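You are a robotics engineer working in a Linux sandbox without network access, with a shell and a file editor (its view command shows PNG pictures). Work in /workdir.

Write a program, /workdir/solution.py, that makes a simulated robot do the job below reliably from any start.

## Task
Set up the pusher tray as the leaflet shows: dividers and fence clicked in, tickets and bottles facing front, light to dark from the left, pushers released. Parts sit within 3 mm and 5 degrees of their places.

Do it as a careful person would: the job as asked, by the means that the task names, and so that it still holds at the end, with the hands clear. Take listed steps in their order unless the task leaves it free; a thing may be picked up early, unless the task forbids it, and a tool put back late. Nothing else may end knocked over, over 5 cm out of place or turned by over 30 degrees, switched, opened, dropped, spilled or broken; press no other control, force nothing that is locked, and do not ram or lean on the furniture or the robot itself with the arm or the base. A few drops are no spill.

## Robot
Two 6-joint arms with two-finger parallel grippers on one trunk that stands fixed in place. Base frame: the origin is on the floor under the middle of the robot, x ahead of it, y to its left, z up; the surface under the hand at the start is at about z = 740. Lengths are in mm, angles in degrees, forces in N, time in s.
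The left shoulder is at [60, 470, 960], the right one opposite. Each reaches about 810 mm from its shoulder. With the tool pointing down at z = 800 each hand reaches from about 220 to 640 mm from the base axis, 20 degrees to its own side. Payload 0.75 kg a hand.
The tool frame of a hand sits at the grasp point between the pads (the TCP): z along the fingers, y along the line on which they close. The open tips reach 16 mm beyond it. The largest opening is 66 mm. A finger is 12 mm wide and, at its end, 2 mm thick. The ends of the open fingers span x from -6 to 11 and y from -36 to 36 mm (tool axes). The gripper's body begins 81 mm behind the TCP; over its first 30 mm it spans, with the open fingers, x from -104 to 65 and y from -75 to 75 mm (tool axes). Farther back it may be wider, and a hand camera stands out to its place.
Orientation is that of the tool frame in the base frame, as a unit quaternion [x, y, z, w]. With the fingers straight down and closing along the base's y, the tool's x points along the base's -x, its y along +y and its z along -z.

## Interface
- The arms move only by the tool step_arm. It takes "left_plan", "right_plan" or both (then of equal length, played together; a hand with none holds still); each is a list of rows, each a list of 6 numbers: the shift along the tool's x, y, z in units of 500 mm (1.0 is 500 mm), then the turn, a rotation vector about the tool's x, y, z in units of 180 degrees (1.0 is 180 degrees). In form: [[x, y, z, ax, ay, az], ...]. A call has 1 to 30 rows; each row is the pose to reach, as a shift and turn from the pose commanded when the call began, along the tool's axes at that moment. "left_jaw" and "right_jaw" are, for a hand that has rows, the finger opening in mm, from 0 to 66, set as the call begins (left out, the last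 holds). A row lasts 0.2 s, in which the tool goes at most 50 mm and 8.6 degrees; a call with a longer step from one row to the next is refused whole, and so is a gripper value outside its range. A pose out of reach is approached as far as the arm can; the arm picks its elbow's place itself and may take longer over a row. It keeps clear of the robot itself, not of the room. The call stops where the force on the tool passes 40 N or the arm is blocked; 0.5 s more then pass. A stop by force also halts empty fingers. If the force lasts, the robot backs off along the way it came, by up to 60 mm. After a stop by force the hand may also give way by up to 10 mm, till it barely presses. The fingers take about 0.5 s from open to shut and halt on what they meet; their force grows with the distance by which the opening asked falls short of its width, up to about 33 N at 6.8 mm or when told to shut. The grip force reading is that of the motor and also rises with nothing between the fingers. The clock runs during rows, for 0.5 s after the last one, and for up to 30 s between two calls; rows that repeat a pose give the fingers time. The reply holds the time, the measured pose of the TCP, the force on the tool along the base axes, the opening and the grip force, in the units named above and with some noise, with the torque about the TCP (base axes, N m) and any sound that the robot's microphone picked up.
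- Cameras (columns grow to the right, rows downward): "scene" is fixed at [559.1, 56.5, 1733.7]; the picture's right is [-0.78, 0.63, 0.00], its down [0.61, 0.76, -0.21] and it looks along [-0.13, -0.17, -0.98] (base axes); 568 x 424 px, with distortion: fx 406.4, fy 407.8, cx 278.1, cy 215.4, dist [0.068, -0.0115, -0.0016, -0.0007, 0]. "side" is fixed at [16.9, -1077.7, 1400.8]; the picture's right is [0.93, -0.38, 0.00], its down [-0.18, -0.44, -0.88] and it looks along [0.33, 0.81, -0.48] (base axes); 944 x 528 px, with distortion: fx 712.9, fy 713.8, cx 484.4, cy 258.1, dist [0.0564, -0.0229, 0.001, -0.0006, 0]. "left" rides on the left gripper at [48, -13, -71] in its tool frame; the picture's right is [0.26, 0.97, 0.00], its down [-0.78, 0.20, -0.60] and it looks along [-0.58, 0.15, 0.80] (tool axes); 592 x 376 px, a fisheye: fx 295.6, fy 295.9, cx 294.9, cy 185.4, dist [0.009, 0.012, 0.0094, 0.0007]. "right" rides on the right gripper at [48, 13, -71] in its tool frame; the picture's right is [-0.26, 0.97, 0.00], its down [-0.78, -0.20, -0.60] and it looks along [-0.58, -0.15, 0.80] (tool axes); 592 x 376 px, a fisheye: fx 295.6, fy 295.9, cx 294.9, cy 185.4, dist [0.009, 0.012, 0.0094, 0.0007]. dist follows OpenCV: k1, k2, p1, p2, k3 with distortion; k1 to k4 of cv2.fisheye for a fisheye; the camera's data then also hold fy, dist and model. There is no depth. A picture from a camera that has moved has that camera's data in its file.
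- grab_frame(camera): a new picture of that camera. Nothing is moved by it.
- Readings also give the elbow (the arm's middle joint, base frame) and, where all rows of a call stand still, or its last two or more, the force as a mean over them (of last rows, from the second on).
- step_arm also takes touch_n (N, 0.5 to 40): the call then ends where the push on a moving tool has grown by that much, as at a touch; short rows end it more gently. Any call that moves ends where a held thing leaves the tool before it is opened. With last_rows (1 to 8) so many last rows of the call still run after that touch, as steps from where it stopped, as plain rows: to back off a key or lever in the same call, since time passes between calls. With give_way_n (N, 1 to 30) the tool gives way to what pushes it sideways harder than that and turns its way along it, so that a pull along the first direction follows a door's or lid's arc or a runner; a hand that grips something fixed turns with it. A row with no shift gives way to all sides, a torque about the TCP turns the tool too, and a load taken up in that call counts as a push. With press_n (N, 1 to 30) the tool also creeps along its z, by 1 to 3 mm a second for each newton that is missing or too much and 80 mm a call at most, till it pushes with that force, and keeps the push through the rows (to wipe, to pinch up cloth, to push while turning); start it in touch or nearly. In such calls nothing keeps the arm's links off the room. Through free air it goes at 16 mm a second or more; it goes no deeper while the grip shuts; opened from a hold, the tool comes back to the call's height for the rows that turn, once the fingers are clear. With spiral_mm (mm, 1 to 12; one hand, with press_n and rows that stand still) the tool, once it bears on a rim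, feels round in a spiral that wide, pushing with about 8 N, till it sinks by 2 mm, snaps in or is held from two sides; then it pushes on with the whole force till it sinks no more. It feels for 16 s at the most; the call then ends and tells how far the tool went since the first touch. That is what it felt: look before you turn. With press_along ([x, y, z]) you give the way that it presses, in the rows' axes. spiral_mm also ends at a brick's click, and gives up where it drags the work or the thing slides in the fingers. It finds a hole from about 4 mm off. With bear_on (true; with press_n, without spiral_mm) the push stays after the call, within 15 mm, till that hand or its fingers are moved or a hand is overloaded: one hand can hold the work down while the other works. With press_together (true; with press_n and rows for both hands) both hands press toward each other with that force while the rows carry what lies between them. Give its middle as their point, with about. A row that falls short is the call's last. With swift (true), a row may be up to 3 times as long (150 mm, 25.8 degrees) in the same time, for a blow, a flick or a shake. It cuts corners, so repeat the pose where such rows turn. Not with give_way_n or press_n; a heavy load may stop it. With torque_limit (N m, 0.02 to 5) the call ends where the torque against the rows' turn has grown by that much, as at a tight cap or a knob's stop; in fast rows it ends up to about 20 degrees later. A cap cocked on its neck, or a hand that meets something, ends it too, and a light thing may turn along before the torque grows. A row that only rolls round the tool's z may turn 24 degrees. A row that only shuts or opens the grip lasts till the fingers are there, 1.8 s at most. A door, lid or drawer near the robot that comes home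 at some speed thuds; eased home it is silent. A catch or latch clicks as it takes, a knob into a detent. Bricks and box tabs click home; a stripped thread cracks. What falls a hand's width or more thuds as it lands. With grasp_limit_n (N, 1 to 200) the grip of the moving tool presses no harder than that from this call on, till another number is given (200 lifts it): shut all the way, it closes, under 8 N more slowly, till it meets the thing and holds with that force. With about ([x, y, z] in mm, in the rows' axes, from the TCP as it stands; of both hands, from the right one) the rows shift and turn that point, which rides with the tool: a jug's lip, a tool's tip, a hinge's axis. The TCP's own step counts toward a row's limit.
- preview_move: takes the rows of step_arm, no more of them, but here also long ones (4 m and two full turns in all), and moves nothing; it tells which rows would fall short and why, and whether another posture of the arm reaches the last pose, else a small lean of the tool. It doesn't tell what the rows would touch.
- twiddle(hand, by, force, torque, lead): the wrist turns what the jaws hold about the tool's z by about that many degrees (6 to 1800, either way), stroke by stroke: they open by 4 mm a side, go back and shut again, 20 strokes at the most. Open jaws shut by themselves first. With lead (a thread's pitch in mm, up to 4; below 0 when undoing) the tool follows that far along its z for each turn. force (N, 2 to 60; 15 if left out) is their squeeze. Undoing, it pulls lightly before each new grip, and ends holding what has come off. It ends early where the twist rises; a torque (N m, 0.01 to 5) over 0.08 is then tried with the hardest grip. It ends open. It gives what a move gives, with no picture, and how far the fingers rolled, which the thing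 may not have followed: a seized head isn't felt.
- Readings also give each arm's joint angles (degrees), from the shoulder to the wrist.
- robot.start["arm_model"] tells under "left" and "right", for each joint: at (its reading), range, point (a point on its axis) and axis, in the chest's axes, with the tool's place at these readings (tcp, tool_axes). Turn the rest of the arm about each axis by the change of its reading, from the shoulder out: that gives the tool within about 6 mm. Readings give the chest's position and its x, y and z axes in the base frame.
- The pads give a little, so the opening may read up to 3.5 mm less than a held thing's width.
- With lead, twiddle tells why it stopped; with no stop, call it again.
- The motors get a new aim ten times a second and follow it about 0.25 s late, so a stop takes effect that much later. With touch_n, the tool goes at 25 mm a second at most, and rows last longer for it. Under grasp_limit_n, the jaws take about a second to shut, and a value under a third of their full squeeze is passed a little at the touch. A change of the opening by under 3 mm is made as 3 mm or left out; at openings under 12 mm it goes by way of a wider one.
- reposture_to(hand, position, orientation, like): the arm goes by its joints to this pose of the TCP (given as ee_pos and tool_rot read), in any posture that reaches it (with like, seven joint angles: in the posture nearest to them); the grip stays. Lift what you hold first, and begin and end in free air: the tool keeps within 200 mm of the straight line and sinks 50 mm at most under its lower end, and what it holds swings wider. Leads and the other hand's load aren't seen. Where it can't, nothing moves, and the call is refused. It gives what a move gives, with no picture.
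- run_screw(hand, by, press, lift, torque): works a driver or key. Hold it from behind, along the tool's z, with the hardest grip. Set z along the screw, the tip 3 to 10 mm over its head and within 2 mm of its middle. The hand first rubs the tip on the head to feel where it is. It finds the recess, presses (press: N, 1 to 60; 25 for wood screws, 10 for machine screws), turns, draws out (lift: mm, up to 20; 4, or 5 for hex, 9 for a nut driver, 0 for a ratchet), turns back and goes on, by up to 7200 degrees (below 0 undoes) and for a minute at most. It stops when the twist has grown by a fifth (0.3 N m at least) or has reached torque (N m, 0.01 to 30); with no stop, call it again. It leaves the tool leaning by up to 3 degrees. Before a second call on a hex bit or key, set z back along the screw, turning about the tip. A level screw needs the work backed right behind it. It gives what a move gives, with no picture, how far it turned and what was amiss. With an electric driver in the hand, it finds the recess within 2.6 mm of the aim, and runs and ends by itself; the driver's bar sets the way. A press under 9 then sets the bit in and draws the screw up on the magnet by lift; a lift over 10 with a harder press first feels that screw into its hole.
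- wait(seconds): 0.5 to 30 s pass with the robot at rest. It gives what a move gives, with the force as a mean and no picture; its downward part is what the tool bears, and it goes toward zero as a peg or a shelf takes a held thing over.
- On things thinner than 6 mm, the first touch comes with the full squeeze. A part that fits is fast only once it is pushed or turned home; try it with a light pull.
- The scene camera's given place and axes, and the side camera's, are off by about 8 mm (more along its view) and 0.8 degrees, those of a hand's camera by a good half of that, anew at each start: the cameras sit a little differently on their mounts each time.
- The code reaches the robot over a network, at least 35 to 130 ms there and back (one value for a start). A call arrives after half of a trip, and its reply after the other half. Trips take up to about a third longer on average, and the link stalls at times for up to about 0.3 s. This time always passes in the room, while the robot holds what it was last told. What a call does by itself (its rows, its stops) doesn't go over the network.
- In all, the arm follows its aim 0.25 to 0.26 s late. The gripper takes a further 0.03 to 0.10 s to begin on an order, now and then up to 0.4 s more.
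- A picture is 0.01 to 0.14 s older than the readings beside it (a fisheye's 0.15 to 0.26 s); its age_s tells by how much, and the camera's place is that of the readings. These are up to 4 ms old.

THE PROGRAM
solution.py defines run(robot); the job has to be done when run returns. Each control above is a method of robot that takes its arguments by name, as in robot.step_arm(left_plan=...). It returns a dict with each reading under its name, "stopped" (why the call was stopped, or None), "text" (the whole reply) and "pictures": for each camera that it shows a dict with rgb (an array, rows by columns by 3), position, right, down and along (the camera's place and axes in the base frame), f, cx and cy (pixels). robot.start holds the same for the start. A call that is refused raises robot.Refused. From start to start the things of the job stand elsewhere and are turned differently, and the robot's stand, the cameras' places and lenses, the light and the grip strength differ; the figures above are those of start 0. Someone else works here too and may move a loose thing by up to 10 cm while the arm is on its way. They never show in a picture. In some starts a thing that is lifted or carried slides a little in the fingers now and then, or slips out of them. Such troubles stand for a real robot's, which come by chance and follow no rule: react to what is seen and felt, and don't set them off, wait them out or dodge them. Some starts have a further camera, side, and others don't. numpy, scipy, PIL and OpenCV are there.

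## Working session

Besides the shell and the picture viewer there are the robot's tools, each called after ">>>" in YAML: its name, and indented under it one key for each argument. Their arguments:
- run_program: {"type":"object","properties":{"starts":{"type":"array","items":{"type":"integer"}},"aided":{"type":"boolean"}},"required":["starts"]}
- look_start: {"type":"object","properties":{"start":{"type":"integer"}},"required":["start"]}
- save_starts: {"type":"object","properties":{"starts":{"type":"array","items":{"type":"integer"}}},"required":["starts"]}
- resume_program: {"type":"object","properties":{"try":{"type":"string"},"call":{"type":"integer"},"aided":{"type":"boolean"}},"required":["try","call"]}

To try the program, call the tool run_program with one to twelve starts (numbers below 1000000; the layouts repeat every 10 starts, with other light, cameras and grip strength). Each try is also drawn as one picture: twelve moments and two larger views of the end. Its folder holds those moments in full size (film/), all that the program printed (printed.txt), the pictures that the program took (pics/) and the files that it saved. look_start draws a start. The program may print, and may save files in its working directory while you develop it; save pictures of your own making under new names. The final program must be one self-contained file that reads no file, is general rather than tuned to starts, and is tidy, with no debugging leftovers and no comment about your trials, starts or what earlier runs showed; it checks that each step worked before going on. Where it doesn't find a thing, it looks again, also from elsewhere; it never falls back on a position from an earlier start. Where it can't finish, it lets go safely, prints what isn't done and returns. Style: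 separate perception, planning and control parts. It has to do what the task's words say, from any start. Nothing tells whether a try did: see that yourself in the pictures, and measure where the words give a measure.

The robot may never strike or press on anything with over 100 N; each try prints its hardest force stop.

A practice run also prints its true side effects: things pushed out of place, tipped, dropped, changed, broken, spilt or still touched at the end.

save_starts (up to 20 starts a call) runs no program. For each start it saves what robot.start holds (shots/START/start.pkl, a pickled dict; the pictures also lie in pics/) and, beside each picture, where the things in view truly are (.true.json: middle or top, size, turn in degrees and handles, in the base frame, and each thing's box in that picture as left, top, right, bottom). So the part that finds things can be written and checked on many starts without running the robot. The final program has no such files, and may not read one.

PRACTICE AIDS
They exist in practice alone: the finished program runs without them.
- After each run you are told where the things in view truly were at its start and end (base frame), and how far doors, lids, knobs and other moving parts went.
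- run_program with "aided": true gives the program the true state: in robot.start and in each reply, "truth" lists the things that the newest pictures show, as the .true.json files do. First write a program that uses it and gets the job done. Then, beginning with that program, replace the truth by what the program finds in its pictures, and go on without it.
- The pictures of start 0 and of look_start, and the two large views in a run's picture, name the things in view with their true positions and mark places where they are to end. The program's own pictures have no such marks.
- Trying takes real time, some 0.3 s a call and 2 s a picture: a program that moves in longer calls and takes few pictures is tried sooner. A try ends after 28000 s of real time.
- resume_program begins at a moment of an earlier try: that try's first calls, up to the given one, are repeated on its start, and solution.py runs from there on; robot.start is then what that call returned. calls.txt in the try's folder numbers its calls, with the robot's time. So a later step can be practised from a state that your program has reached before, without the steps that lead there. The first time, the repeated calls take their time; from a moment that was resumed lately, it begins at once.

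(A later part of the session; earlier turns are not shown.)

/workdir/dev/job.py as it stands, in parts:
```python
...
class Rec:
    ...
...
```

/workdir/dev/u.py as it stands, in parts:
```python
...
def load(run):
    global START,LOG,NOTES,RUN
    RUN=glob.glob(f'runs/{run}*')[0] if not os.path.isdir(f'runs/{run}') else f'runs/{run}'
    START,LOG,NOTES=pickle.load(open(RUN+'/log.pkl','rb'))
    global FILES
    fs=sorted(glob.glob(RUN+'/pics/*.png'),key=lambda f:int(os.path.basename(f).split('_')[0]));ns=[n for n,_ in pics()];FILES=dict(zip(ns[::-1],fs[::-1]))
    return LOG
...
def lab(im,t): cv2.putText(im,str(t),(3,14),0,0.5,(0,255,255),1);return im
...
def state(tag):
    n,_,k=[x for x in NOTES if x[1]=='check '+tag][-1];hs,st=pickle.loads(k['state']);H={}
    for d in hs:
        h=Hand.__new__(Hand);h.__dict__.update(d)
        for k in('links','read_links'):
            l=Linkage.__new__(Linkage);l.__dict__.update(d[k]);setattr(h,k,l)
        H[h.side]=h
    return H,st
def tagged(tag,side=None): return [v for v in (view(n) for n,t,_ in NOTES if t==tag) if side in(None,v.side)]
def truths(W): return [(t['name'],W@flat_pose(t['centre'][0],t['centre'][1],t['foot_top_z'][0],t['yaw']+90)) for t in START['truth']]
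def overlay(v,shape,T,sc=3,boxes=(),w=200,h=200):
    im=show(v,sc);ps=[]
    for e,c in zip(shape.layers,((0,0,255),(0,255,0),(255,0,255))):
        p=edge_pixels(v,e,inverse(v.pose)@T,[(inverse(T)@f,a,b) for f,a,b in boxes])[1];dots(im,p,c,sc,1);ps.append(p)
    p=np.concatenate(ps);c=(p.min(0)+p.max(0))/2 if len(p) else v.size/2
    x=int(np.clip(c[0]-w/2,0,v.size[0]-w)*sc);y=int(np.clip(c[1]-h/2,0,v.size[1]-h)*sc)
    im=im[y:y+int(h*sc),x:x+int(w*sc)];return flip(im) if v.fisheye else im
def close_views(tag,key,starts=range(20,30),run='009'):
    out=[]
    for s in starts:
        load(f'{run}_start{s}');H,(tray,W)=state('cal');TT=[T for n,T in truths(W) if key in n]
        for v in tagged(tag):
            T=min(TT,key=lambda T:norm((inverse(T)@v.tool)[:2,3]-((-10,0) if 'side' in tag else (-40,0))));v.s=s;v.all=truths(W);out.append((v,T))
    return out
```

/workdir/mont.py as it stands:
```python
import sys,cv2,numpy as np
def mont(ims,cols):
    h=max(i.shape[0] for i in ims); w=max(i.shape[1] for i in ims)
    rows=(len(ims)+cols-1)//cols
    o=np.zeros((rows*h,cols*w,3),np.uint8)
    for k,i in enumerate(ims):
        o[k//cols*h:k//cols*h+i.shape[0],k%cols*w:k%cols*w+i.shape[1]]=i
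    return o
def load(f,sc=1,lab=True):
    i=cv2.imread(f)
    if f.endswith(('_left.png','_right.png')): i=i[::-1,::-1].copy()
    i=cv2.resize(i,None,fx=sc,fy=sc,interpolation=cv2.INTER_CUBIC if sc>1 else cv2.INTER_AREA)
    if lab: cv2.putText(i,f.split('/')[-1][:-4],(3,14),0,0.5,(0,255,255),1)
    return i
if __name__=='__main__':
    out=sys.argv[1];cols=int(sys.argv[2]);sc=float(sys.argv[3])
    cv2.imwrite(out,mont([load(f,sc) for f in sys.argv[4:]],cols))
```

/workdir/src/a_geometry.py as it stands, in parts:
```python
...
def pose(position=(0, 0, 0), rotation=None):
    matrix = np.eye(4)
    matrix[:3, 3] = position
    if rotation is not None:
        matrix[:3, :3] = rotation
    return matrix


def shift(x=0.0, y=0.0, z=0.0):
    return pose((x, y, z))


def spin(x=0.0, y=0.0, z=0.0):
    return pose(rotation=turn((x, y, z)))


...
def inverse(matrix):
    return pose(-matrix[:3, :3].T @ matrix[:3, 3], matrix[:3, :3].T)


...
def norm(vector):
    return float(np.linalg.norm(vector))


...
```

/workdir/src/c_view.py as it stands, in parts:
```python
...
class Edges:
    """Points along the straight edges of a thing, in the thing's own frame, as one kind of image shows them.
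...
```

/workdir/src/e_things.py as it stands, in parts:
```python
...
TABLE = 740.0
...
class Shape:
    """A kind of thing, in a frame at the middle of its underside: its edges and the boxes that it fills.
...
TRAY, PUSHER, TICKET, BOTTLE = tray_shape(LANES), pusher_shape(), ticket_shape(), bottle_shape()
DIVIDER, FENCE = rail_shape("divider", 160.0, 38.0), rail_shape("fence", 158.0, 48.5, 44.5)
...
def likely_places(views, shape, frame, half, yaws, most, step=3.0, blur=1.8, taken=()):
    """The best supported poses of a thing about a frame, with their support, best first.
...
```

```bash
        if option.hand.reaches(*ends, shift(z=35) @ ends[0], scene.tray @ slot.hover() @ option.place @ option.grasp):
            option.cost += sum(crowding(clearance(carry(end, points), solids)) for end in ends)
            best = option if best is None or option.cost < best.cost else best
    return best


def plan_transfer(hands, scene, thing, slot):
    """The next move that brings a thing to a slot: there at once, or to where it can be grasped anew."""
    best = direct_transfer(hands, scene, thing, thing.pose, slot)
    taken = [slot] + [other.slot for other in scene.things]
    for stop in STOPOVERS if best is None or best.cost > 10 else ():
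        if stop.shape is thing.shape and stop not in taken and norm((scene.tray @ stop.place - thing.pose)[:2, 3]) > 9:
            first = direct_transfer(hands, scene, thing, thing.pose, stop)
            second = first and direct_transfer(hands, scene, thing, scene.tray @ stop.place, slot)
            if second:
                first.cost += second.cost + 6
                best = first if best is None or first.cost < best.cost else best
    return best


def choose_transfer(hands, scene, slot):
    """The best transfer of any loose thing that suits a slot; near things go first."""
    goal = scene.tray @ slot.place
    options = [plan_transfer(hands, scene, thing, slot) for thing in scene.loose(slot.shape)
               if thing.shade == slot.shade]
    return min(filter(None, options), default=None,
               key=lambda option: option.cost + norm((option.thing.pose - goal)[:2, 3]) / 25)


def within_reach(hand, goal):
    """The goal itself, or the nearest pose on the way to the shoulder that the hand reaches."""
    inward = unit((hand.links.shoulder - goal[:3, 3]) * (1, 1, 0))
    for step in range(0, 300, 4):
        near = shift(*(step * inward)) @ goal
        if hand.reaches(near, margin=2.0):
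            return near
    raise Trouble("the %s hand cannot get near %s" % (hand.side, np.round(goal[:3, 3])))


def at_height(tool, height):
    return shift(z=height - tool[2, 3]) @ tool


def standoff(hand, tool, points, solids, up=75.0):
    """A clear pose behind and over the given one, from which the camera shows what lies under that."""
    back = turn((0, 0, heading_of(tool))) @ (-35 - 2 * pitch_of(tool), 0, 0)
    for rise in np.arange(up, 260, 12):
        post = within_reach(hand, shift(*back[:2], rise) @ tool)
        if clearance(carry(post, points), solids) > 16:
            break
    return post


def plan_route(hand, start, end, points, solids):
    """Poses that lead up, across at the lowest clear height, and down to the end."""
    if leg_clearance(start, end, points, solids) > 14:
        return [end]
    lowest = min(start[2, 3], end[2, 3])
    for height in np.arange(lowest, lowest + 300, 10):
        corners = [within_reach(hand, at_height(tool, height)) if height > tool[2, 3] + 1 else tool
                   for tool in (start, end)]
        if leg_clearance(*corners, points, solids) > 13:
            return [corner for corner in corners if corner is not start and corner is not end] + [end]
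    raise Trouble("the %s hand has no clear way" % hand.side)


def squared(grasp, shape):
    """The grasp after the shutting fingers have drawn the thing into their middle."""
    closing = grasp[:3, 1]
    wanted = unit(closing * ((1, 1, 0) if shape is BOTTLE else (0, 1, 0)))
    rotation = turn(np.degrees(np.cross(closing, wanted))) @ grasp[:3, :3]
    return pose(grasp[:3, 3] - wanted * (wanted @ grasp[:3, 3]), rotation)


def parking(hand):
    return pointing(330, hand.sign * 400, 1060)


def survey_poses(hand, again):
    """Poses from which a hand's camera shows its half of the table."""
    y = 190 if hand.side == "left" else -300
    poses = [pointing(235, y, 980, 0, 5), pointing(370, y, 1040, 0, -10), pointing(490, y, 1020),
             pointing(400, y + hand.sign * 110, 1010, -90 * hand.sign)]
    if again:
        poses = [shift(25, -hand.sign * 60, 10) @ each @ spin(z=20) for each in poses]
    return [within_reach(hand, each) for each in poses]


def calibration_poses(hand, tray, count=9):
    """Poses that show the tray from postures as unlike as can be, in a handy order."""
    target = carry(tray, (0, 0, TRAY_TOP))
    toward = target - hand.links.shoulder
    ahead = np.degrees(np.arctan2(toward[1], toward[0]))
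    tools, postures = [], []
    for bearing, slant, distance, roll in itertools.product(range(-40, 41, 20), (8, 25, 42), (230, 290),
                                                            range(-70, 71, 35)):
        sight = pointing(*target, ahead + bearing, slant) @ spin(z=roll)
        tool = sight @ shift(z=-distance) @ spin(y=20) @ pose(-hand.mount[:3, 3])
        if tool[2, 3] > TABLE + 145 and tool[0, 3] < 520 and tool[2, 2] < -0.8 and tool[0, 2] > -0.25:
            angles = hand.posture(tool, 15.0)
            if angles is not None and angles[4] > 30:
                tools.append(tool)
                postures.append(angles * (2, 1, 1, 1, 1, 0.6))
    apart = np.linalg.norm(np.array(postures)[:, None] - np.array(postures), axis=2)
    chosen = [int(apart.sum(axis=1).argmin())]
    while len(chosen) < min(count, len(tools)):
        chosen.append(int(apart[:, chosen].min(axis=1).argmax()))
    order = [chosen.pop(0)]
    while chosen:
        order.append(chosen.pop(int(apart[order[-1], chosen].argmin())))
    return [tools[i] for i in order]
E
cat > src/i_job.py <<'E'


# ======================================================================================
# Control: the job
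# ======================================================================================

PAD = shift(2.7, 0, 8)      # the middle of the pads, in the tool's frame


class Job:
    """Carries out the leaflet's steps, checking each one."""

    def __init__(self, robot):
        self.robot = robot
        self.hands = [Hand(robot, side) for side in ("left", "right")]
        self.scene = None
        self.working = None

    # ---------------------------------------------------------------- getting ready

    def calibrate_cameras(self):
        for hand in self.hands:
            hand.settle_in(pointing(450, hand.sign * 330, 1130, 0, 60))
            shots = []
            for opening in (WIDE, 30.0):
                hand.grip(opening)
                shots.append((hand.look(masked=False), hand.opening))
            hand.mount, share = calibrate_mount(hand.side, shots)
            hand.move(parking(hand), jaw=WIDE)

    def find_tray(self):
        view = View(self.robot.grab_frame(camera="scene")["pictures"]["scene"])
        guess, support = likely_places([view], TRAY, shift(400, -50, TABLE), (200, 200), np.arange(-40, 41, 4), 1,
                                       5.0, 1.2)[0]
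        return upright(locate([view], TRAY, guess, (10, 10, 10, 1, 1, 4), reach=3).pose, TABLE)

    def calibrate(self, rough):
        """Learn the errors of both arms, and the tray's place, from pictures of the tray."""
        sightings, tray = [], rough
        for used, hand in enumerate(self.hands, 1):
            seen = 0
            for tool in calibration_poses(hand, tray):
                hand.move(tool)
                view, guess = hand.look(), tray
                if seen < 2:
                    guess = likely_places([view], TRAY, tray, (60, 60), np.arange(-12, 13, 3), 1, 4.0, 4.0)[0][0]
                fit = locate([view], TRAY, guess, (15, 15, 15, 4, 4, 4), reach=20)
                if fit.share > 0.75:
                    seen += 1
                    sightings.append((hand, hand.angles, inverse(hand.tool) @ fit.pose))
                    links, tray, _ = calibrate_arms(self.hands[:used], sightings, rough)
                    for each in links:
                        each.links = links[each]
            hand.move(parking(hand))
            if seen < 4:
                raise Trouble("the %s camera does not find the tray" % hand.side)
        self.scene = Scene(tray)

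    def survey(self):
        """Find all parts and tell their shades."""
        views = {hand: [] for hand in self.hands}
        for again in (False, True):
            for hand in self.hands:
                for tool in survey_poses(hand, again):
                    hand.move(tool)
                    views[hand].append(hand.look())
                hand.move(parking(hand))
            missing = self.scene.take_stock([(views[hand], (440, 190 if hand.side == "left" else -270), (230, 220))
                                             for hand in self.hands])
            if not missing and self.scene.sort_shades(sum(views.values(), [])):
                return
        raise Trouble("not all parts were made out: " + (", ".join(missing) or "their shades"))

    # ---------------------------------------------------------------- moving about

    def use(self, hand):
        """Make way for a hand."""
        if self.working not in (None, hand):
            self.travel(self.working, parking(self.working))
        self.working = hand

    def extent(self, hand, load=None, grasp=None, opening=None):
        """Points on the gripper and on what it holds."""
        points = gripper_points(max(hand.opening, opening or 0))
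        return points if load is None else np.concatenate([points, carry(inverse(grasp), load.shape.skin)])

    def travel(self, hand, end, load=None, grasp=None, jaw=None, within=None):
        route = plan_route(hand, hand.tool, end, self.extent(hand, load, grasp, jaw), self.scene.solids(load))
        for goal in route:
            hand.move(goal, pace=35.0 if load is None else 22.0, within=within if goal is end else None,
                      jaw=jaw if goal is end else None)

    def step_back(self, hand, tool):
        """Look with open fingers at what lies under a pose of the tool."""
        self.travel(hand, standoff(hand, tool, gripper_points(WIDE), self.scene.solids()), jaw=WIDE)
        return hand.look()

    # ---------------------------------------------------------------- picking and placing

    def pick(self, transfer):
        """Take hold of a thing and lift it; gives the tool's pose in its frame."""
        hand, thing, grasp = transfer.hand, transfer.thing, transfer.grasp
        views = [self.step_back(hand, thing.pose @ grasp)]
        fit = self.scene.measure(views, thing, (4, 4, 1.5, 0.5, 0.5, 3), 12)
        if fit.share < 0.5:
            raise Trouble("the %s is not where it was" % thing)
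        hand.grip(JAW[thing.shape] + 16, 1)
        hand.move(shift(z=32) @ fit.pose @ grasp, pace=22.0, within=1.5)
        views.append(hand.look())
        fit = self.scene.measure(views, thing, (2, 2, 1.5, 0.5, 0.5, 1.5), 5, fit.pose)
        if fit.share < 0.5:
            raise Trouble("the %s is not where it was" % thing)
        thing.pose = fit.pose
        hand.move(shift(z=24) @ fit.pose @ grasp, pace=6.0, jaw=JAW[thing.shape], within=1.5)
        hand.move(fit.pose @ grasp, pace=6.0, within=1.2)
        grasp = squared(inverse(fit.pose) @ hand.tool, thing.shape)
        hand.grip(0.0, 5)
        if hand.opening < 0.8:
            raise Trouble("the fingers missed the %s" % thing)
        hand.move(shift(z=25) @ hand.tool, pace=7.0)
        return grasp

    def measure_grasp(self, hand, view, thing, grasp):
        """The tool's pose in the frame of the thing that it holds, as the picture shows it."""
        spread = (2, 0.4, 2, 0.4, 1.5, 2.0 if thing.shape is BOTTLE else 0.4)
        fit = locate([view], thing.shape, hand.tool @ inverse(grasp), spread, about=hand.tool @ PAD)
        return inverse(fit.pose) @ hand.tool if fit.share > 0.6 and thing.shape in (BOTTLE, TICKET) else grasp

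    def sight(self, hand, thing, grasp, views, tray):
        """Look at the load and at the tray; gives the grasp and the tray's pose as this hand finds it here."""
        view = hand.look()
        grasp = self.measure_grasp(hand, view, thing, grasp)
        thing.pose = hand.tool @ inverse(grasp)
        view.hide(thing.shape.screens(thing.pose))
        views.append(view)
        fit = self.scene.measure_tray(views, tray, thing)
        if fit.share < 0.5:
            raise Trouble("the tray is not where it was")
        return grasp, fit.pose

    def put(self, transfer, grasp, for_good):
        """Carry the held thing to its slot, lower it in and let go."""
        hand, thing, slot, place = transfer.hand, transfer.thing, transfer.slot, transfer.place
        tray, views = self.scene.tray, []
        post = standoff(hand, tray @ slot.hover() @ place @ grasp, self.extent(hand, thing, grasp),
                        self.scene.solids(thing), 30.0)
        self.travel(hand, post if thing.shape is not BOTTLE else tray @ slot.hover(30) @ place @ grasp, thing, grasp)
        grasp, tray = self.sight(hand, thing, grasp, views, tray)
        if thing.shape is BOTTLE:
            hand.move(tray @ slot.hover() @ place @ grasp, pace=10.0, within=1.2)
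        else:
            self.travel(hand, tray @ slot.hover(18) @ place @ grasp, thing, grasp)
            hand.move(tray @ slot.hover() @ place @ grasp, pace=5.0, within=1.2)
        grasp, tray = self.sight(hand, thing, grasp, views, tray)
        hand.move(tray @ slot.hover(4) @ place @ grasp, pace=3.0, within=0.8)
        goal = tray @ place @ grasp
        if thing.shape is BOTTLE:
            hand.move(tray @ shift(slot.behind, 0, 4) @ place @ grasp, pace=6.0, within=1.2)
            hand.move(tray @ shift(0, 0, 3) @ place @ grasp, pace=4.0, within=1.2)
        hand.move(shift(z=1.0) @ goal, pace=2.5, free=False)
        if for_good and thing.shape in (DIVIDER, FENCE):
            self.click_in(hand, thing, goal)
        else:
            hand.lean(np.array([0, 0, -2.0]), hold=2)
        thing.pose = self.scene.tray @ inverse(tray) @ hand.tool @ inverse(grasp)
        hand.lean(np.zeros(3))
        hand.grip(JAW[thing.shape])
        hand.move(shift(z=34) @ hand.tool, pace=7.0)
        view = self.step_back(hand, goal)
        tray = self.scene.measure_tray([view], tray).pose
        fit = self.scene.measure([view], thing, (3, 2, 2, 2, 2, 2), guess=tray @ place)
        thing.pose = self.scene.tray @ inverse(tray) @ fit.pose

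    def click_in(self, hand, thing, goal):
        for force in (8.0, 14.0, 20.0, 25.0):
            hand.lean(np.array([0, 0, -force]), hold=2)
            if "snap" in hand.heard:
                return
        raise Trouble("the %s did not click in" % thing)

    def fill(self, slot):
        """Bring a part that suits a slot into it."""
        transfer = choose_transfer(self.hands, self.scene, slot)
        while True:
            if transfer is None:
                raise Trouble("no hand can bring a part to the place of the " + slot.name)
            self.use(transfer.hand)
            self.put(transfer, self.pick(transfer), transfer.slot is slot)
            if transfer.slot is slot:
                transfer.thing.slot = slot
                return
            transfer = plan_transfer(self.hands, self.scene, transfer.thing, slot)

    def carry_out(self):
        if self.scene is None:
            self.calibrate_cameras()
            self.calibrate(self.find_tray())
        if not self.scene.things:
            self.survey()
        for slot in SLOTS:
            if all(thing.slot is not slot for thing in self.scene.things):
                self.fill(slot)
        self.use(None)


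def run(robot):
    Job(robot).carry_out()
E
python3 - <<'E'
s=open('/workdir/src/f_scene.py').read()
s=s.replace('''    def measure_tray(self, views, guess=None):
        boxes = [box for thing in self.things for box in thing.shape.screens(thing.pose)]
        return locate(views, self.tray_shape, self.tray if guess is None else guess, (3, 3, 2, 0.5, 0.5, 0.7), boxes)
''','''    def measure_tray(self, views, guess, without=None):
        boxes = [box for thing in self.things if thing is not without for box in thing.shape.screens(thing.pose)]
        return locate(views, self.tray_shape, guess, (3, 3, 2, 0.5, 0.5, 0.7), boxes)
''')
open('/workdir/src/f_scene.py','w').write(s)
s=open('/workdir/src/c_view.py').read()
s=s.replace('''    def shows(self, pixels, border=3):
        """Which pixels lie in the picture and are not hidden by the fingers."""
''','''    def cover(self, bodies, margin=3):
        """The pixels of convex bodies, given by their corners in the camera's frame, with a margin."""
        mask = np.zeros(self.rgb.shape[:2], np.uint8)
        parts = np.linspace(0, 1, 17)[:, None]
        for corners in bodies:
            middle = unit(unit(corners).mean(axis=0))
            across = np.linalg.svd(middle[None])[2][1:]
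            flat = (corners @ across.T / np.maximum(corners @ middle, 1.0)[:, None]).astype(np.float32)
            ring = corners[cv2.convexHull(flat, returnPoints=False)[:, 0]]
            outline = np.concatenate([a + parts * (b - a) for a, b in zip(ring, np.roll(ring, -1, axis=0))])
            cv2.fillPoly(mask, [np.round(self.project(outline)).astype(np.int32)], 1)
        return cv2.dilate(mask, cv2.getStructuringElement(cv2.MORPH_ELLIPSE, (2 * margin + 1,) * 2))

    def hide(self, boxes):
        """Mark what lies behind boxes (frame, low corner, high corner) as blocked."""
        self.blocked = self.blocked | self.cover([carry(inverse(self.pose) @ frame, box_corners(low, high))
                                                  for frame, low, high in boxes], 5)

    def shows(self, pixels, border=3):
        """Which pixels lie in the picture and are not blocked."""
''').replace("marks the pixels that the fingers hide.","marks the pixels that the fingers and their load hide.")
open('/workdir/src/c_view.py','w').write(s)
s=open('/workdir/src/d_fingers.py').read()
a=s.index('def finger_mask');b=s.index('def calibrate_mount')
s=s[:a]+'''def finger_mask(view, mount, opening):
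    """Pixels that the fingers hide."""
    return view.cover([carry(inverse(mount), finger_points(hull, opening, side))
                       for side in (1, -1) for hull in FINGER_HULLS])


'''+s[b:]
open('/workdir/src/d_fingers.py','w').write(s)
E
cat > dev/job.py <<'E'


import pickle, sys, traceback, zlib, base64, time, io
np.set_printoptions(precision=2,suppress=True,linewidth=200)
QUIET=True
_SH=dict(TRAY=TRAY,PUSHER=PUSHER,TICKET=TICKET,BOTTLE=BOTTLE,DIVIDER=DIVIDER,FENCE=FENCE)
def _ids():
    d={'shape '+k:v for k,v in _SH.items()}
    d.update({'slot %d'%i:s for i,s in enumerate(SLOTS+STOPOVERS)});return d
def freeze(o):
    ids={id(v):k for k,v in _ids().items()};memo={}
    def f(x):
        if id(x) in ids: return ('@id',ids[id(x)])
        if isinstance(x,Rec) or type(x).__name__=='Robot': return ('@robot',)
        if isinstance(x,View): return None
        if isinstance(x,Shape): return ('@tray',)
        if type(x).__name__ in('Job','Hand','Linkage','Scene','Thing','Transfer','Slot'):
            if id(x) in memo: return ('@ref',memo[id(x)])
            memo[id(x)]=len(memo);n=memo[id(x)];return ('@obj',n,type(x).__name__,{k:f(v) for k,v in x.__dict__.items()})
        if isinstance(x,list): return [f(v) for v in x]
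        if isinstance(x,dict): return ('@dict',[(f(k),f(v)) for k,v in x.items()])
        return x
    return zlib.compress(pickle.dumps(f(o)))
def thaw(b,robot=None):
    ids=_ids();memo={}
    def f(x):
        if isinstance(x,list): return [f(v) for v in x]
        if isinstance(x,tuple) and x and isinstance(x[0],str):
            if x[0]=='@id': return ids[x[1]]
            if x[0]=='@robot': return robot
            if x[0]=='@tray': return None
            if x[0]=='@ref': return memo[x[1]]
            if x[0]=='@dict': return {f(k):f(v) for k,v in x[1]}
            if x[0]=='@obj':
                c=globals()[x[2]];o=memo[x[1]]=c.__new__(c);o.__dict__.update({k:f(v) for k,v in x[3].items()})
                if x[2]=='Scene' and o.tray_shape is None:o.tray_shape=tray_shape(o.parked)
                return o
        return x
    return f(pickle.loads(zlib.decompress(b)))
class Rec:
    def __init__(s,robot,n=0):
        s.r=robot;s.start=robot.start;s.Refused=robot.Refused;s.n=n;s.log=[];s.notes=[];s.hands=[]
    def __getattr__(s,name):
        if name.startswith('__'): raise AttributeError(name)
        f=getattr(s.r,name)
        def g(**k):
            o=f(**k);s.n+=1
            d={a:b for a,b in o.items() if a not in('pictures','text')}
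            fr=sys._getframe(1);st=[]
            while fr and len(st)<9: st.append(fr.f_code.co_name);fr=fr.f_back
            d['stack']=st
            if o.get('stopped'): d['text']=o['text']
            if name=='grab_frame':
                d['pic']={a:b for a,b in o['pictures'][k['camera']].items() if a!='rgb'}
                for h in s.hands:
                    if h.side==k['camera']: d.update(tool=h.tool,mount=h.mount,opening=h.opening,angles=h.angles)
            else: d.pop('truth',None)
            s.log.append((s.n,name,k,d))
            return o
        return g
    def note(s,tag,**k): s.notes.append((s.n,tag,k))
    def save(s): pickle.dump(({a:b for a,b in s.start.items() if a!='pictures'},s.log,s.notes),open('log.pkl','wb'))
_run=run
def run(robot):
    global locate,print
    rec=Rec(robot);loc=locate;pr=print
    def locate(views,shape,guess,spread,*a,**k):
        f=loc(views,shape,guess,spread,*a,**k);fr=sys._getframe(1)
        rec.note('fit',shape=shape.name,by=(fr.f_code.co_name,fr.f_back.f_code.co_name),guess=guess,pose=f.pose,share=f.share,n=f.looked_for,views=len(views));return f
    def print(*a):
        rec.note('print',text=' '.join(map(str,a)));pr(rec.n,*a)
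    def wrapm(cls,name,before=None,after=None):
        m=getattr(cls,name,None)
        if m is None:return
        def w(self,*a,**k):
            if before:before(self,*a)
            r=m(self,*a,**k)
            if after:after(self,r,*a,**k)
            return r
        setattr(cls,name,w)
    init=Job.__init__
    def new(self,r):
        if 'RESUME' in globals(): rec.n=RESUME[0];self.__dict__.update(thaw(base64.b64decode(RESUME[1]),rec).__dict__)
        else: init(self,r)
        rec.hands=self.hands;rec.job=self
    Job.__init__=new
    wrapm(Job,'fill',lambda j,s:rec.note('check '+s.name,state=freeze(j)))
    wrapm(Job,'survey',lambda j:rec.note('check survey',state=freeze(j)))
    wrapm(Job,'release',lambda j,l,*a:rec.note('check pusher %d'%l,state=freeze(j)))
    wrapm(Job,'pick',lambda j,t,*a:rec.note('pick',side=t.hand.side,thing=str(t.thing),pose=t.thing.pose,grasp=t.grasp,slot=t.slot.name,place=t.place,cost=t.cost))
    wrapm(Hand,'send',None,lambda h,r,*a,**k:rec.log[-1][3].update(tool=h.tool))
    wrapm(Hand,'move',None,lambda h,r,*a,**k:rec.log[-1][3].update(goal=a[-1]))
    t0=time.process_time()
    try: (experiment if 'experiment' in globals() else _run)(rec)
    except Exception: pr(rec.n,traceback.format_exc()[-500:])
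    try: rec.note('check end',state=freeze(rec.job))
    except Exception: pass
    pr('calls',rec.n,'cpu',round(time.process_time()-t0))
    rec.save()
E
cat > build.py <<'E'
"""build.py -> final; build.py dev [run tag] [extra.py]"""
import sys,glob,pickle,base64
src=''.join(open(f).read() for f in sorted(glob.glob('/workdir/src/*.py')))
a=sys.argv[1:]
if a:
    src+=open('/workdir/dev/job.py').read()
    if a[-1].endswith('.py'): src+='\n'+open(a.pop()).read()
    if len(a)>1:
        notes=pickle.load(open(f'/workdir/runs/{a[1]}/log.pkl','rb'))[2]
        n,_,k=[x for x in notes if x[1]=='check '+a[2]][-1]
        src+=f'\nRESUME=({n},{base64.b64encode(k["state"])!r})\n';print('resume at',n)
compile(src,'s','exec');open('/workdir/solution.py','w').write(src)
E
cat > dev/c1.py <<'E'
exec(open('/workdir/dev/u.py').read())
for s in map(int,sys.argv[1:]):
    load(f'009_start{s}');H,(tray,W)=state('cal');TT=truths(W);hands=list(H.values())
    S=Scene(tray);t=time.time();VL=tagged('survey','left')[:4];VR=tagged('survey','right')[:3]
    miss=S.take_stock([(VL,(440,190),(230,220)),(VR,(440,-270),(230,220))]);ok=S.sort_shades(VL+VR)
    bad=[]
    for n,T in TT:
        if 'tray' in n: continue
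        th=min(S.things,key=lambda t:norm((t.pose-T)[:2,3]));e=as_six(inverse(T)@th.pose)
        if norm(e[:2])>5 or abs(wrap(e[5]+90*(th.shape is TICKET),180 if th.shape is DIVIDER else 360))>3 or (th.shade and th.shade not in n) or th.shape.name not in n: bad.append((n,str(th),e))
    print(s,miss,ok,'%.0fs'%(time.time()-t),bad);t=time.time();out=[]
    for slot in SLOTS:
        tr=choose_transfer(hands,S,slot)
        while True:
            if tr is None: out.append('NONE '+slot.name);break
            g=tr.grasp;out.append('%s%s p%d%s c%.0f'%(tr.hand.side[0].upper(),'' if tr.slot is slot else '>'+tr.slot.name[-1],round(pitch_of(g)),' h%d'%round(heading_of(g)) if slot.shape is BOTTLE else ' a%d'%g[0,3] if g[0,3] else '',tr.cost))
            tr.thing.pose=tray@tr.place
            if tr.slot is slot: tr.thing.slot=slot;break
            tr=plan_transfer(hands,S,tr.thing,slot)
    print('  ',' | '.join(out),'%.0fs'%(time.time()-t),flush=True)
E
(python3 dev/c1.py 20 21 22 23 24 > v/o1 2>&1 & python3 dev/c1.py 25 26 27 28 29 > v/o2 2>&1; wait); cat v/o1 v/o2
```

```text
20 [] False 21s [('ivory price ticket', 'ticket', array([  0.07, -68.  ,   0.  ,  -0.  ,  -0.  , -90.01])), ('flat ivory foundation bottle', 'ivory bottle', array([  1.5 ,  -1.46,   0.  ,   0.  ,   0.  , -12.56])), ('flat ivory foundation bottle', 'ivory bottle', array([ 1.17,  0.3 ,  0.  ,  0.  ,  0.  , -9.05])), ('flat cocoa foundation bottle', 'cocoa bottle', array([ -1.18,  -1.22,   0.  ,   0.  ,   0.  , -12.17]))]
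   R p-40 a30 c10 | L>1 p-20 c7 | R p-25 c1 | L p-40 c3 | L p-20 c1 | L p-20 c1 | NONE cocoa ticket | NONE tan ticket | NONE ivory ticket | R p0 h0 c0 | R p0 h0 c0 | R p0 h0 c0 | R p-10 h0 c0 | R p0 h0 c0 | R p-15 h0 c0 | R p-15 h0 c0 | R p-10 h0 c0 | R p0 h0 c0 2s
21 [] True 21s [('ivory price ticket', 'tan ticket', array([ -0.68, -68.72,   0.  ,  -0.  ,  -0.  , -90.07])), ('flat tan foundation bottle', 'tan bottle', array([-0.39, -1.97,  0.  ,  0.  ,  0.  , -3.62])), ('flat cocoa foundation bottle', 'cocoa bottle', array([ 0.05, -0.47,  0.  ,  0.  ,  0.  , -4.61]))]
   L>1 p-30 c8 | R p-15 c0 | L>1 p-30 c8 | R p-15 c0 | L p-45 c5 | L p-30 c1 | L p-25 c1 | L>t p-5 c18 | R p0 c8 | R p-5 c8 | L p-5 c4 | R p0 h0 c0 | R p0 h0 c0 | R p0 h0 c0 | R p0 h0 c0 | R p0 h0 c0 | R p0 h0 c0 | R p-5 h0 c0 | R p0 h0 c0 | R p0 h0 c0 4s
Traceback (most recent call last):
  File "/workdir/dev/c1.py", line 5, in <module>
    miss=S.take_stock([(VL,(440,190),(230,220)),(VR,(440,-270),(230,220))]);ok=S.sort_shades(VL+VR)
                                                                               ~~~~~~~~~~~~~^^^^^^^
  File "/workdir/src/f_scene.py", line 105, in sort_shades
    thing.shade = SHADES[rank // third]
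                  ~~~~~~^^^^^^^^^^^^^^^
IndexError: tuple index out of range
25 [] True 21s [('ivory price ticket', 'ivory ticket', array([ -2.67,  68.46,   0.  ,  -0.  ,  -0.  , -91.71])), ('tan price ticket', 'tan ticket', array([ -0.95,  -0.19,   0.  ,   0.  ,   0.  , -84.43])), ('cocoa price ticket', 'ivory ticket', array([ -2.08,  -2.  ,   0.  ,  -0.  ,  -0.  , -91.71])), ('flat cocoa foundation bottle', 'cocoa bottle', array([-0.49, -1.15,  0.  ,  0.  ,  0.  , 26.75])), ('flat cocoa foundation bottle', 'cocoa bottle', array([ -1.47,  -1.17,   0.  ,   0.  ,   0.  , -11.75]))]
   L>1 p-25 c8 | R p-25 c1 | L>1 p-15 c7 | R p-25 c1 | L p-40 c3 | L p-15 c1 | L p-20 c0 | NONE cocoa ticket | L>t p-5 c17 | R p0 c8 | L p-5 c4 | R p-5 h0 c0 | R p0 h0 c0 | R p0 h0 c0 | R p-10 h0 c0 | R p0 h0 c0 | R p0 h0 c0 | R p-15 h0 c0 | R p-5 h0 c0 | R p0 h0 c0 4s
26 [] True 21s [('flat ivory foundation bottle', 'ivory bottle', array([-1.62, -0.01,  0.  ,  0.  ,  0.  ,  7.5 ])), ('cocoa price ticket', 'cocoa ticket', array([  1.96,  -0.18,   0.  ,  -0.  ,  -0.  , -93.18])), ('flat cocoa foundation bottle', 'cocoa bottle', array([-1.55, -1.46,  0.  ,  0.  ,  0.  ,  8.19]))]
   L>2 p-25 c7 | R p-5 c0 | L p-40 c4 | L p-25 c1 | L p-15 c0 | L p-10 c0 | L>t p0 c17 | R p0 c8 | L p-5 c4 | L p0 c4 | R p-5 h0 c0 | R p0 h0 c0 | R p0 h0 c0 | R p-10 h0 c0 | R p0 h0 c0 | R p0 h0 c0 | R p-15 h0 c1 | R p0 h0 c0 | R p0 h0 c0 4s
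27 [] True 20s [('flat ivory foundation bottle', 'ivory bottle', array([  3.57,   1.04,   0.  ,   0.  ,   0.  , -15.73])), ('flat cocoa foundation bottle', 'cocoa bottle', array([ 1.95, -3.08,  0.  ,  0.  ,  0.  ,  3.21]))]
   R p-45 a20 c7 | L>1 p-35 c11 | R p-40 c3 | L p-45 a-10 c5 | L p-40 c2 | L p-35 c2 | L>t p-5 c19 | R p0 c8 | L>t p-5 c19 | R p0 c8 | L p-5 c5 | R p-15 h10 c1 | R p0 h0 c0 | R p0 h0 c0 | R p-20 h10 c1 | R p-5 h0 c0 | R p0 h0 c0 | R p-25 h10 c1 | R p-10 h0 c0 | R p0 h0 c0 4s
28 [] True 20s [('ivory price ticket', 'fence', array([  60.91,   15.06,   -5.  ,   -0.  ,   -0.  , -100.57])), ('cocoa price ticket', 'ivory ticket', array([  0.39,   0.57,   0.  ,   0.  ,   0.  , -89.8 ])), ('flat cocoa foundation bottle', 'cocoa bottle', array([  1.86,  -0.27,   0.  ,   0.  ,   0.  , -21.08]))]
   L>2 p-40 c10 | R p-30 c2 | L>2 p-40 c10 | R p-30 c2 | L p-40 c2 | L p-25 c1 | L p-20 c1 | NONE cocoa ticket | L p-5 c6 | L p0 c4 | R p-25 h10 c1 | R p-10 h0 c0 | R p0 h0 c0 | R p-30 h10 c2 | R p-15 h0 c0 | R p0 h0 c0 | R p-25 h10 c3 | R p-20 h0 c1 | R p-5 h0 c0 3s
Traceback (most recent call last):
  File "/workdir/dev/c1.py", line 5, in <module>
    miss=S.take_stock([(VL,(440,190),(230,220)),(VR,(440,-270),(230,220))]);ok=S.sort_shades(VL+VR)
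                                                                               ~~~~~~~~~~~~~^^^^^^^
  File "/workdir/src/f_scene.py", line 105, in sort_shades
    thing.shade = SHADES[rank // third]
                  ~~~~~~^^^^^^^^^^^^^^^
IndexError: tuple index out of range
```

```bash
cd /workdir && sed -i 's/np.arctan2(tool\[2, 0\], -tool\[2, 2\])/np.arctan2(-tool[2, 0], -tool[2, 2])/' src/g_plan.py && cat > dev/c2.py <<'E'
exec(open('/workdir/dev/u.py').read())
for s in range(20,30):
    load(f'009_start{s}');H,(tray,W)=state('cal');TT=truths(W)
    VL=tagged('survey','left')[:4]
    fe=likely_places(VL[:2],FENCE,shift(400,190,TABLE),(90,100),np.arange(50,130,4),1)[0][0]
    for step,blur in((3,1.8),(2,1.2)):
        out=[]
        for p,sc in likely_places(VL,TICKET,shift(400,190,TABLE+5),(200,200),np.arange(-180,0,10),6,step,blur,taken=[(FENCE,fe),(TRAY,tray)]):
            f=locate(VL,TICKET,p,(5,5,1,.5,.5,4),reach=5)
            e,n=min([(norm((f.pose-T)[:2,3]),nm[0]) for nm,T in TT if 'ticket' in nm])
            out.append('%.2f/%.2f/%s'%(sc,f.share,n if e<5 else '%d,%d'%tuple(f.pose[:2,3])))
        print(s,step,*out,flush=True)
E
python3 dev/c2.py
```

```text
20 3 0.40/0.94/t 0.37/0.83/c 0.27/0.67/i 0.23/0.30/276,124 0.20/0.67/273,113 0.19/0.20/370,146
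20 2 0.42/0.91/t 0.33/0.79/c 0.21/0.31/276,124 0.20/0.67/i 0.19/0.47/273,114 0.18/0.23/370,146
21 3 0.49/0.93/t 0.32/0.60/c 0.29/0.35/263,51 0.28/0.42/257,40 0.27/0.24/560,145 0.26/0.51/569,189
21 2 0.48/0.91/t 0.30/0.60/c 0.25/0.33/261,49 0.21/0.56/578,188 0.21/0.96/i 0.19/0.34/337,102
22 3 0.48/0.55/t 0.31/0.40/c 0.27/0.46/555,194 0.25/0.19/269,49 0.24/0.45/585,193 0.22/0.30/271,63
22 2 0.44/0.52/t 0.24/0.68/c 0.22/0.45/551,194 0.21/0.22/269,48 0.21/0.49/583,193 0.19/0.36/271,61
23 3 0.43/0.92/t 0.36/0.78/c 0.29/0.90/i 0.21/0.37/378,59 0.20/0.00/264,121 0.20/0.35/361,71
23 2 0.44/0.89/t 0.30/0.79/c 0.22/0.94/i 0.22/0.43/378,62 0.19/0.35/361,71 0.19/0.00/265,122
24 3 0.43/1.00/t 0.37/0.78/c 0.28/0.48/i 0.22/0.46/550,152 0.18/0.40/521,151 0.18/0.24/571,223
24 2 0.41/1.00/t 0.31/0.78/c 0.20/0.45/i 0.14/0.21/589,228 0.14/0.21/390,313 0.13/0.46/550,152
25 3 0.40/0.65/t 0.32/0.50/c 0.26/0.42/597,-7 0.24/0.60/290,91 0.23/0.41/600,90 0.23/0.24/594,120
25 2 0.34/0.32/t 0.24/0.46/596,-10 0.24/0.45/c 0.22/0.52/290,91 0.20/0.54/i 0.20/0.44/601,90
26 3 0.41/1.00/t 0.35/0.48/c 0.27/0.51/i 0.19/0.60/486,114 0.19/0.58/424,117 0.18/0.57/456,116
26 2 0.41/1.00/t 0.33/0.48/c 0.23/0.71/i 0.17/0.61/471,115 0.16/0.45/600,148 0.16/0.58/424,117
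27 3 0.51/0.89/t 0.36/0.67/c 0.30/0.74/i 0.20/0.43/339,173 0.18/0.17/410,180 0.17/0.28/330,133
27 2 0.45/0.92/t 0.33/0.72/c 0.26/0.74/i 0.17/0.43/339,173 0.17/0.20/411,180 0.15/0.19/407,254
28 3 0.49/0.89/t 0.37/0.84/c 0.28/0.52/298,112 0.27/0.42/i 0.21/0.20/490,142 0.21/0.23/460,145
28 2 0.42/0.91/t 0.31/0.84/c 0.26/0.50/299,113 0.21/0.64/i 0.18/0.39/312,152 0.17/0.25/333,99
29 3 0.44/0.95/t 0.36/0.75/c 0.23/0.39/i 0.21/0.35/494,155 0.20/0.26/467,155 0.18/0.35/370,111
29 2 0.40/0.95/t 0.32/0.75/c 0.19/0.30/i 0.18/0.40/372,141 0.17/0.33/370,111 0.15/0.23/375,172
```

```bash
cd /workdir && cat > dev/c3.py <<'E'
exec(open('/workdir/dev/u.py').read())
ims=[]
for s in (21,22,25,29):
    load(f'009_start{s}');H,(tray,W)=state('cal');TT=truths(W)
    T=[T for n,T in TT if 'ivory price' in n][0]@spin(z=-90)
    for v in tagged('survey','left')[:4]:
        if v.n!=tagged('survey','left')[2].n: ims.append(lab(overlay(v,TICKET,T,sc=2,w=260,h=130),s))
cv2.imwrite('v/a.png',mont(ims,3))
E
python3 dev/c3.py
```

```text
(no output)
```

View /workdir/v/a.png

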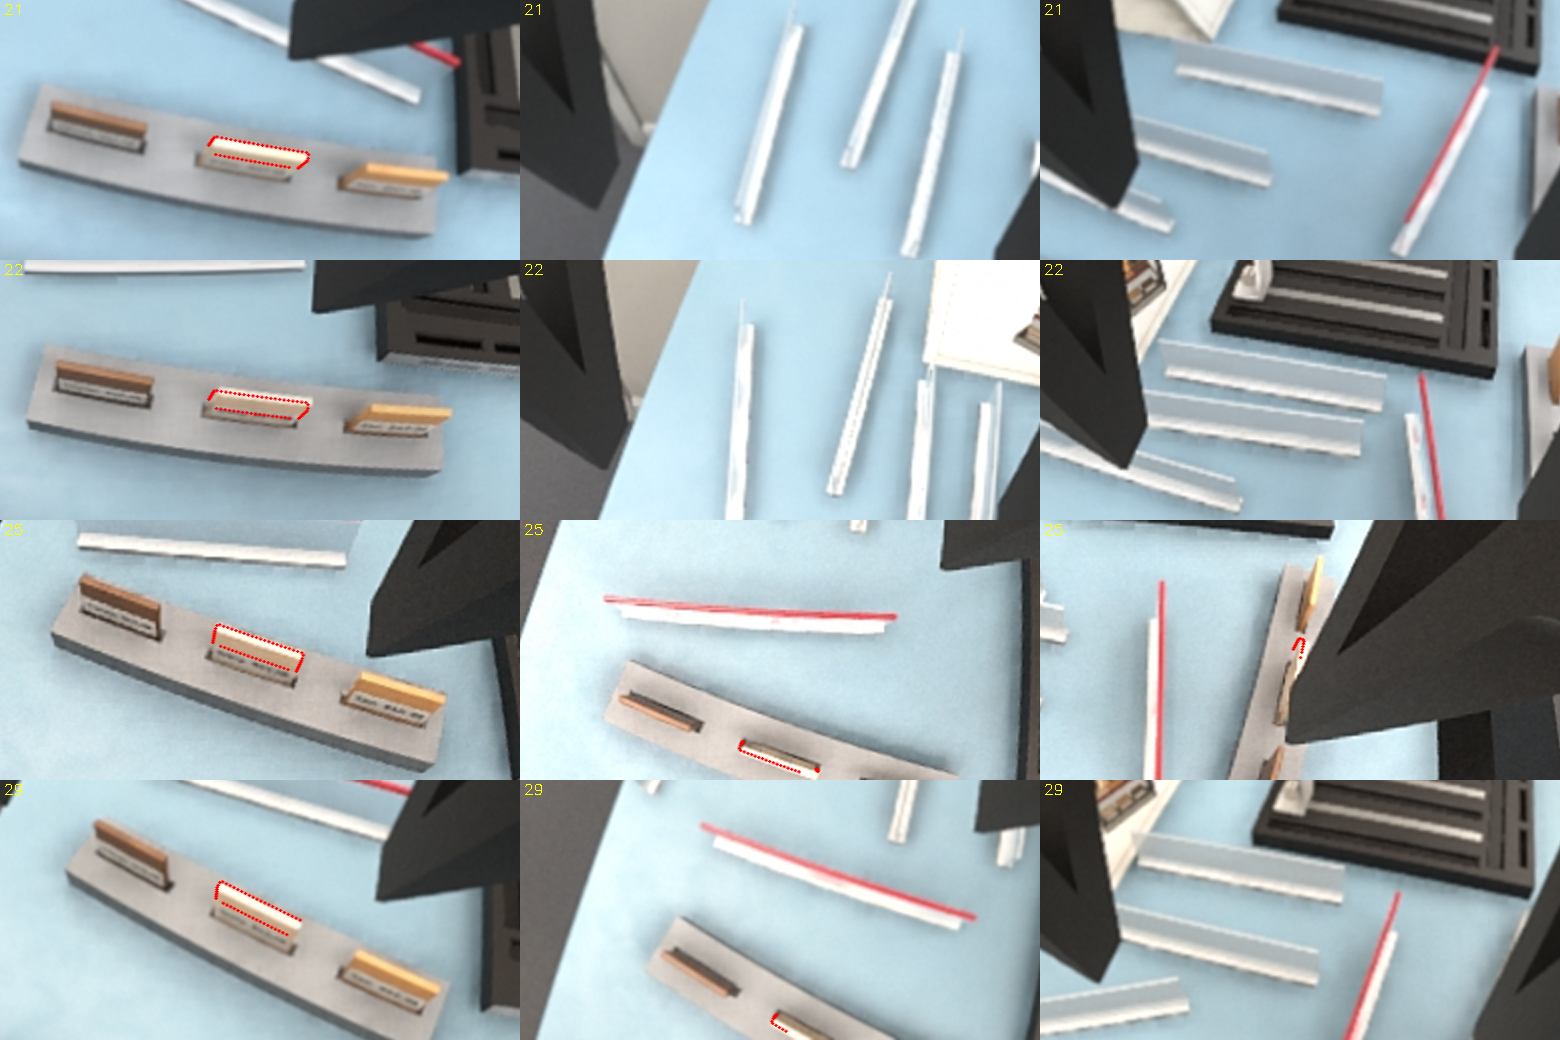

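```bash
cd /workdir && cat > dev/c2.py <<'E'
exec(open('/workdir/dev/u.py').read())
def tint(v,k,size):
    R=v.images['pale'];v.images['warm']=R-v.smooth[...,2]+k*cv2.morphologyEx(R,cv2.MORPH_TOPHAT,np.ones((size,size),np.uint8))
C=[(v,T@spin(z=-90)) for v,T in close_views('ticket','ticket')];C2=[(v,T@spin(z=-90)) for v,T in close_views('ticket side','ticket')]
for k,size in((0,3),(.4,15),(.7,15),(.7,25),(1,21)):
  for CC in(C,C2):
    R={}
    for v,T in CC:
        tint(v,k,size);f=locate([v],TICKET,T,(3,3,1.5,1.5,.4,2))
        n=min(v.all,key=lambda a:norm((a[1]-T)[:3,3]))[0][0];R.setdefault(n,[]).append(np.r_[f.share,f.x[:3],f.x[5]])
    print(k,size,*['%s %.2f min %.2f m%s s%s'%(n,np.mean(r,0)[0],np.min(r,0)[0],np.mean(r,0)[1:].round(1),np.std(r,0)[1:].round(1)) for n,r in R.items()])
e=[(np.add(a,(d,0,0)),np.add(b,(d,0,0)),c,f) for d in(-70,0,70) for a,b,c,f in TICKET.layers[0].listed]
RACK=Shape('rack',[Edges('warm',e,2.)],[((-91,-2,0),(91,2,41))],14.)
for s in range(20,30):
    load(f'009_start{s}');H,(tray,W)=state('cal');TT=truths(W)
    VL=tagged('survey','left')[:4]
    for v in VL:tint(v,.7,21)
    fe=likely_places(VL[:2],FENCE,shift(400,190,TABLE),(90,100),np.arange(50,130,4),1)[0][0];out=[]
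    for p,sc in likely_places(VL,RACK,shift(400,190,TABLE+5),(200,200),np.arange(-180,0,3),4,taken=[(FENCE,fe),(TRAY,tray)]):
        f=locate(VL,RACK,p,(5,5,1,.5,.5,4),reach=5)
        e,n=min([(norm((f.pose-T)[:2,3]),nm[0]) for nm,T in TT if 'ticket' in nm])
        out.append('%.2f/%.2f/%s'%(sc,f.share,n if e<5 else '%d,%d'%tuple(f.pose[:2,3])))
    print(s,*out,[(inverse(f0:=[T for n,T in TT if 'ivory price' in n][0])@T)[:2,3].round(0) for n,T in TT if 'ticket' in n],flush=True)
E
python3 dev/c2.py
```

```text
0 3 i 1.00 min 1.00 m[ 0.1  0.2 -0.2  0.1] s[0.6 1.3 0.4 0.3] t 1.00 min 1.00 m[ 0.4  1.3 -0.5  0.1] s[0.7 0.7 0.5 0.3] c 0.85 min 0.51 m[ 0.4  0.5 -0.8 -0.1] s[0.5 1.1 0.4 0.3]
0 3 i 0.86 min 0.35 m[ 0.6 -1.1  0.2  0.2] s[0.6 1.  0.3 0.3] t 0.99 min 0.96 m[ 0.8 -0.8 -0.   0.1] s[0.6 0.8 0.2 0.3] c 0.65 min 0.33 m[ 0.9 -0.3 -0.   0.1] s[0.3 0.8 0.2 0.3]
0.4 15 i 0.96 min 0.83 m[ 0.1  0.2 -0.1  0.1] s[0.5 1.1 0.4 0.3] t 0.86 min 0.56 m[ 0.4  0.9 -0.3  0.1] s[0.7 0.7 0.3 0.3] c 0.56 min 0.26 m[ 0.4 -0.5 -0.6  0.1] s[0.6 0.8 0.3 0.2]
0.4 15 i 0.69 min 0.33 m[ 0.4 -0.3  0.2  0.2] s[0.5 0.9 0.2 0.3] t 0.83 min 0.67 m[ 1.  -0.4 -0.1  0.1] s[0.6 0.8 0.2 0.3] c 0.47 min 0.25 m[ 0.7 -0.1  0.1  0. ] s[0.4 0.8 0.2 0.4]
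0.7 15 i 0.90 min 0.77 m[ 0.1  0.1 -0.1  0.1] s[0.5 0.9 0.4 0.3] t 0.78 min 0.61 m[ 0.5  0.5 -0.3  0.1] s[0.7 0.6 0.3 0.3] c 0.53 min 0.28 m[ 0.4 -0.7 -0.5  0. ] s[0.4 0.8 0.3 0.3]
0.7 15 i 0.65 min 0.33 m[ 0.3 -0.2  0.2  0.2] s[0.5 0.9 0.2 0.3] t 0.79 min 0.71 m[ 1.   0.1 -0.2  0.1] s[0.7 0.8 0.1 0.4] c 0.47 min 0.29 m[ 0.5 -0.1  0.   0.1] s[0.4 0.9 0.2 0.4]
0.7 25 i 0.85 min 0.68 m[ 0.1  0.1 -0.1  0.1] s[0.4 0.9 0.3 0.3] t 0.72 min 0.42 m[ 0.7  0.2 -0.2  0.1] s[0.7 0.4 0.3 0.3] c 0.53 min 0.37 m[ 0.4 -0.7 -0.4  0. ] s[0.6 0.6 0.3 0.2]
0.7 25 i 0.58 min 0.33 m[ 0.6  0.  -0.   0.1] s[0.6 0.8 0.2 0.3] t 0.81 min 0.69 m[ 1.2  0.1 -0.3  0. ] s[0.6 0.8 0.2 0.3] c 0.47 min 0.29 m[ 0.5 -0.2  0.1 -0.2] s[0.5 0.9 0.2 0.5]
1 21 i 0.78 min 0.61 m[ 0.2 -0.1  0.   0.1] s[0.4 0.8 0.4 0.3] t 0.67 min 0.49 m[ 0.7 -0.1 -0.   0.1] s[0.7 0.4 0.3 0.3] c 0.53 min 0.40 m[ 0.4 -1.  -0.3  0.1] s[0.5 0.7 0.2 0.4]
1 21 i 0.59 min 0.33 m[ 0.7  0.1 -0.1  0.1] s[0.6 0.8 0.2 0.3] t 0.81 min 0.71 m[ 1.3  0.2 -0.3 -0.1] s[0.6 0.8 0.2 0.3] c 0.45 min 0.31 m[ 0.3 -0.2  0.  -0.2] s[0.4 1.  0.2 0.6]
20 0.34/0.55/i 0.21/0.26/499,216 0.21/0.33/204,109 0.20/0.23/532,160 [array([0., 0.]), array([  0., -69.]), array([ 0., 71.])]
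21 0.41/0.78/i 0.27/0.25/489,146 0.25/0.32/578,187 0.24/0.24/588,145 [array([0., 0.]), array([ -0., -70.]), array([ 0., 70.])]
22 0.35/0.60/i 0.27/0.38/498,151 0.25/0.22/533,193 0.24/0.39/459,111 [array([0., 0.]), array([  1., -70.]), array([-1., 70.])]
23 0.33/0.64/i 0.28/0.35/484,159 0.22/0.31/357,128 0.18/0.19/259,57 [array([0., 0.]), array([ -1., -70.]), array([-1., 70.])]
24 0.35/0.59/i 0.25/0.39/493,149 0.19/0.38/390,312 0.19/0.15/555,14 [array([0., 0.]), array([ -1., -69.]), array([-0., 70.])]
25 0.32/0.34/542,153 0.30/0.39/i 0.27/0.61/520,202 0.25/0.53/536,123 [array([0., 0.]), array([  0., -69.]), array([-1., 70.])]
26 0.32/0.72/i 0.27/0.31/476,150 0.26/0.39/420,117 0.21/0.53/524,201 [array([0., 0.]), array([ -0., -70.]), array([ 0., 70.])]
27 0.39/0.75/i 0.19/0.29/420,361 0.18/0.16/322,207 0.18/0.33/356,72 [array([0., 0.]), array([ -0., -70.]), array([ 0., 70.])]
28 0.35/0.67/i 0.22/0.39/467,142 0.20/0.30/282,186 0.19/0.30/369,306 [array([0., 0.]), array([  0., -71.]), array([ 0., 69.])]
29 0.32/0.53/i 0.28/0.42/490,155 0.21/0.22/443,179 0.20/0.15/471,294 [array([0., 0.]), array([ -1., -70.]), array([ 0., 70.])]
```

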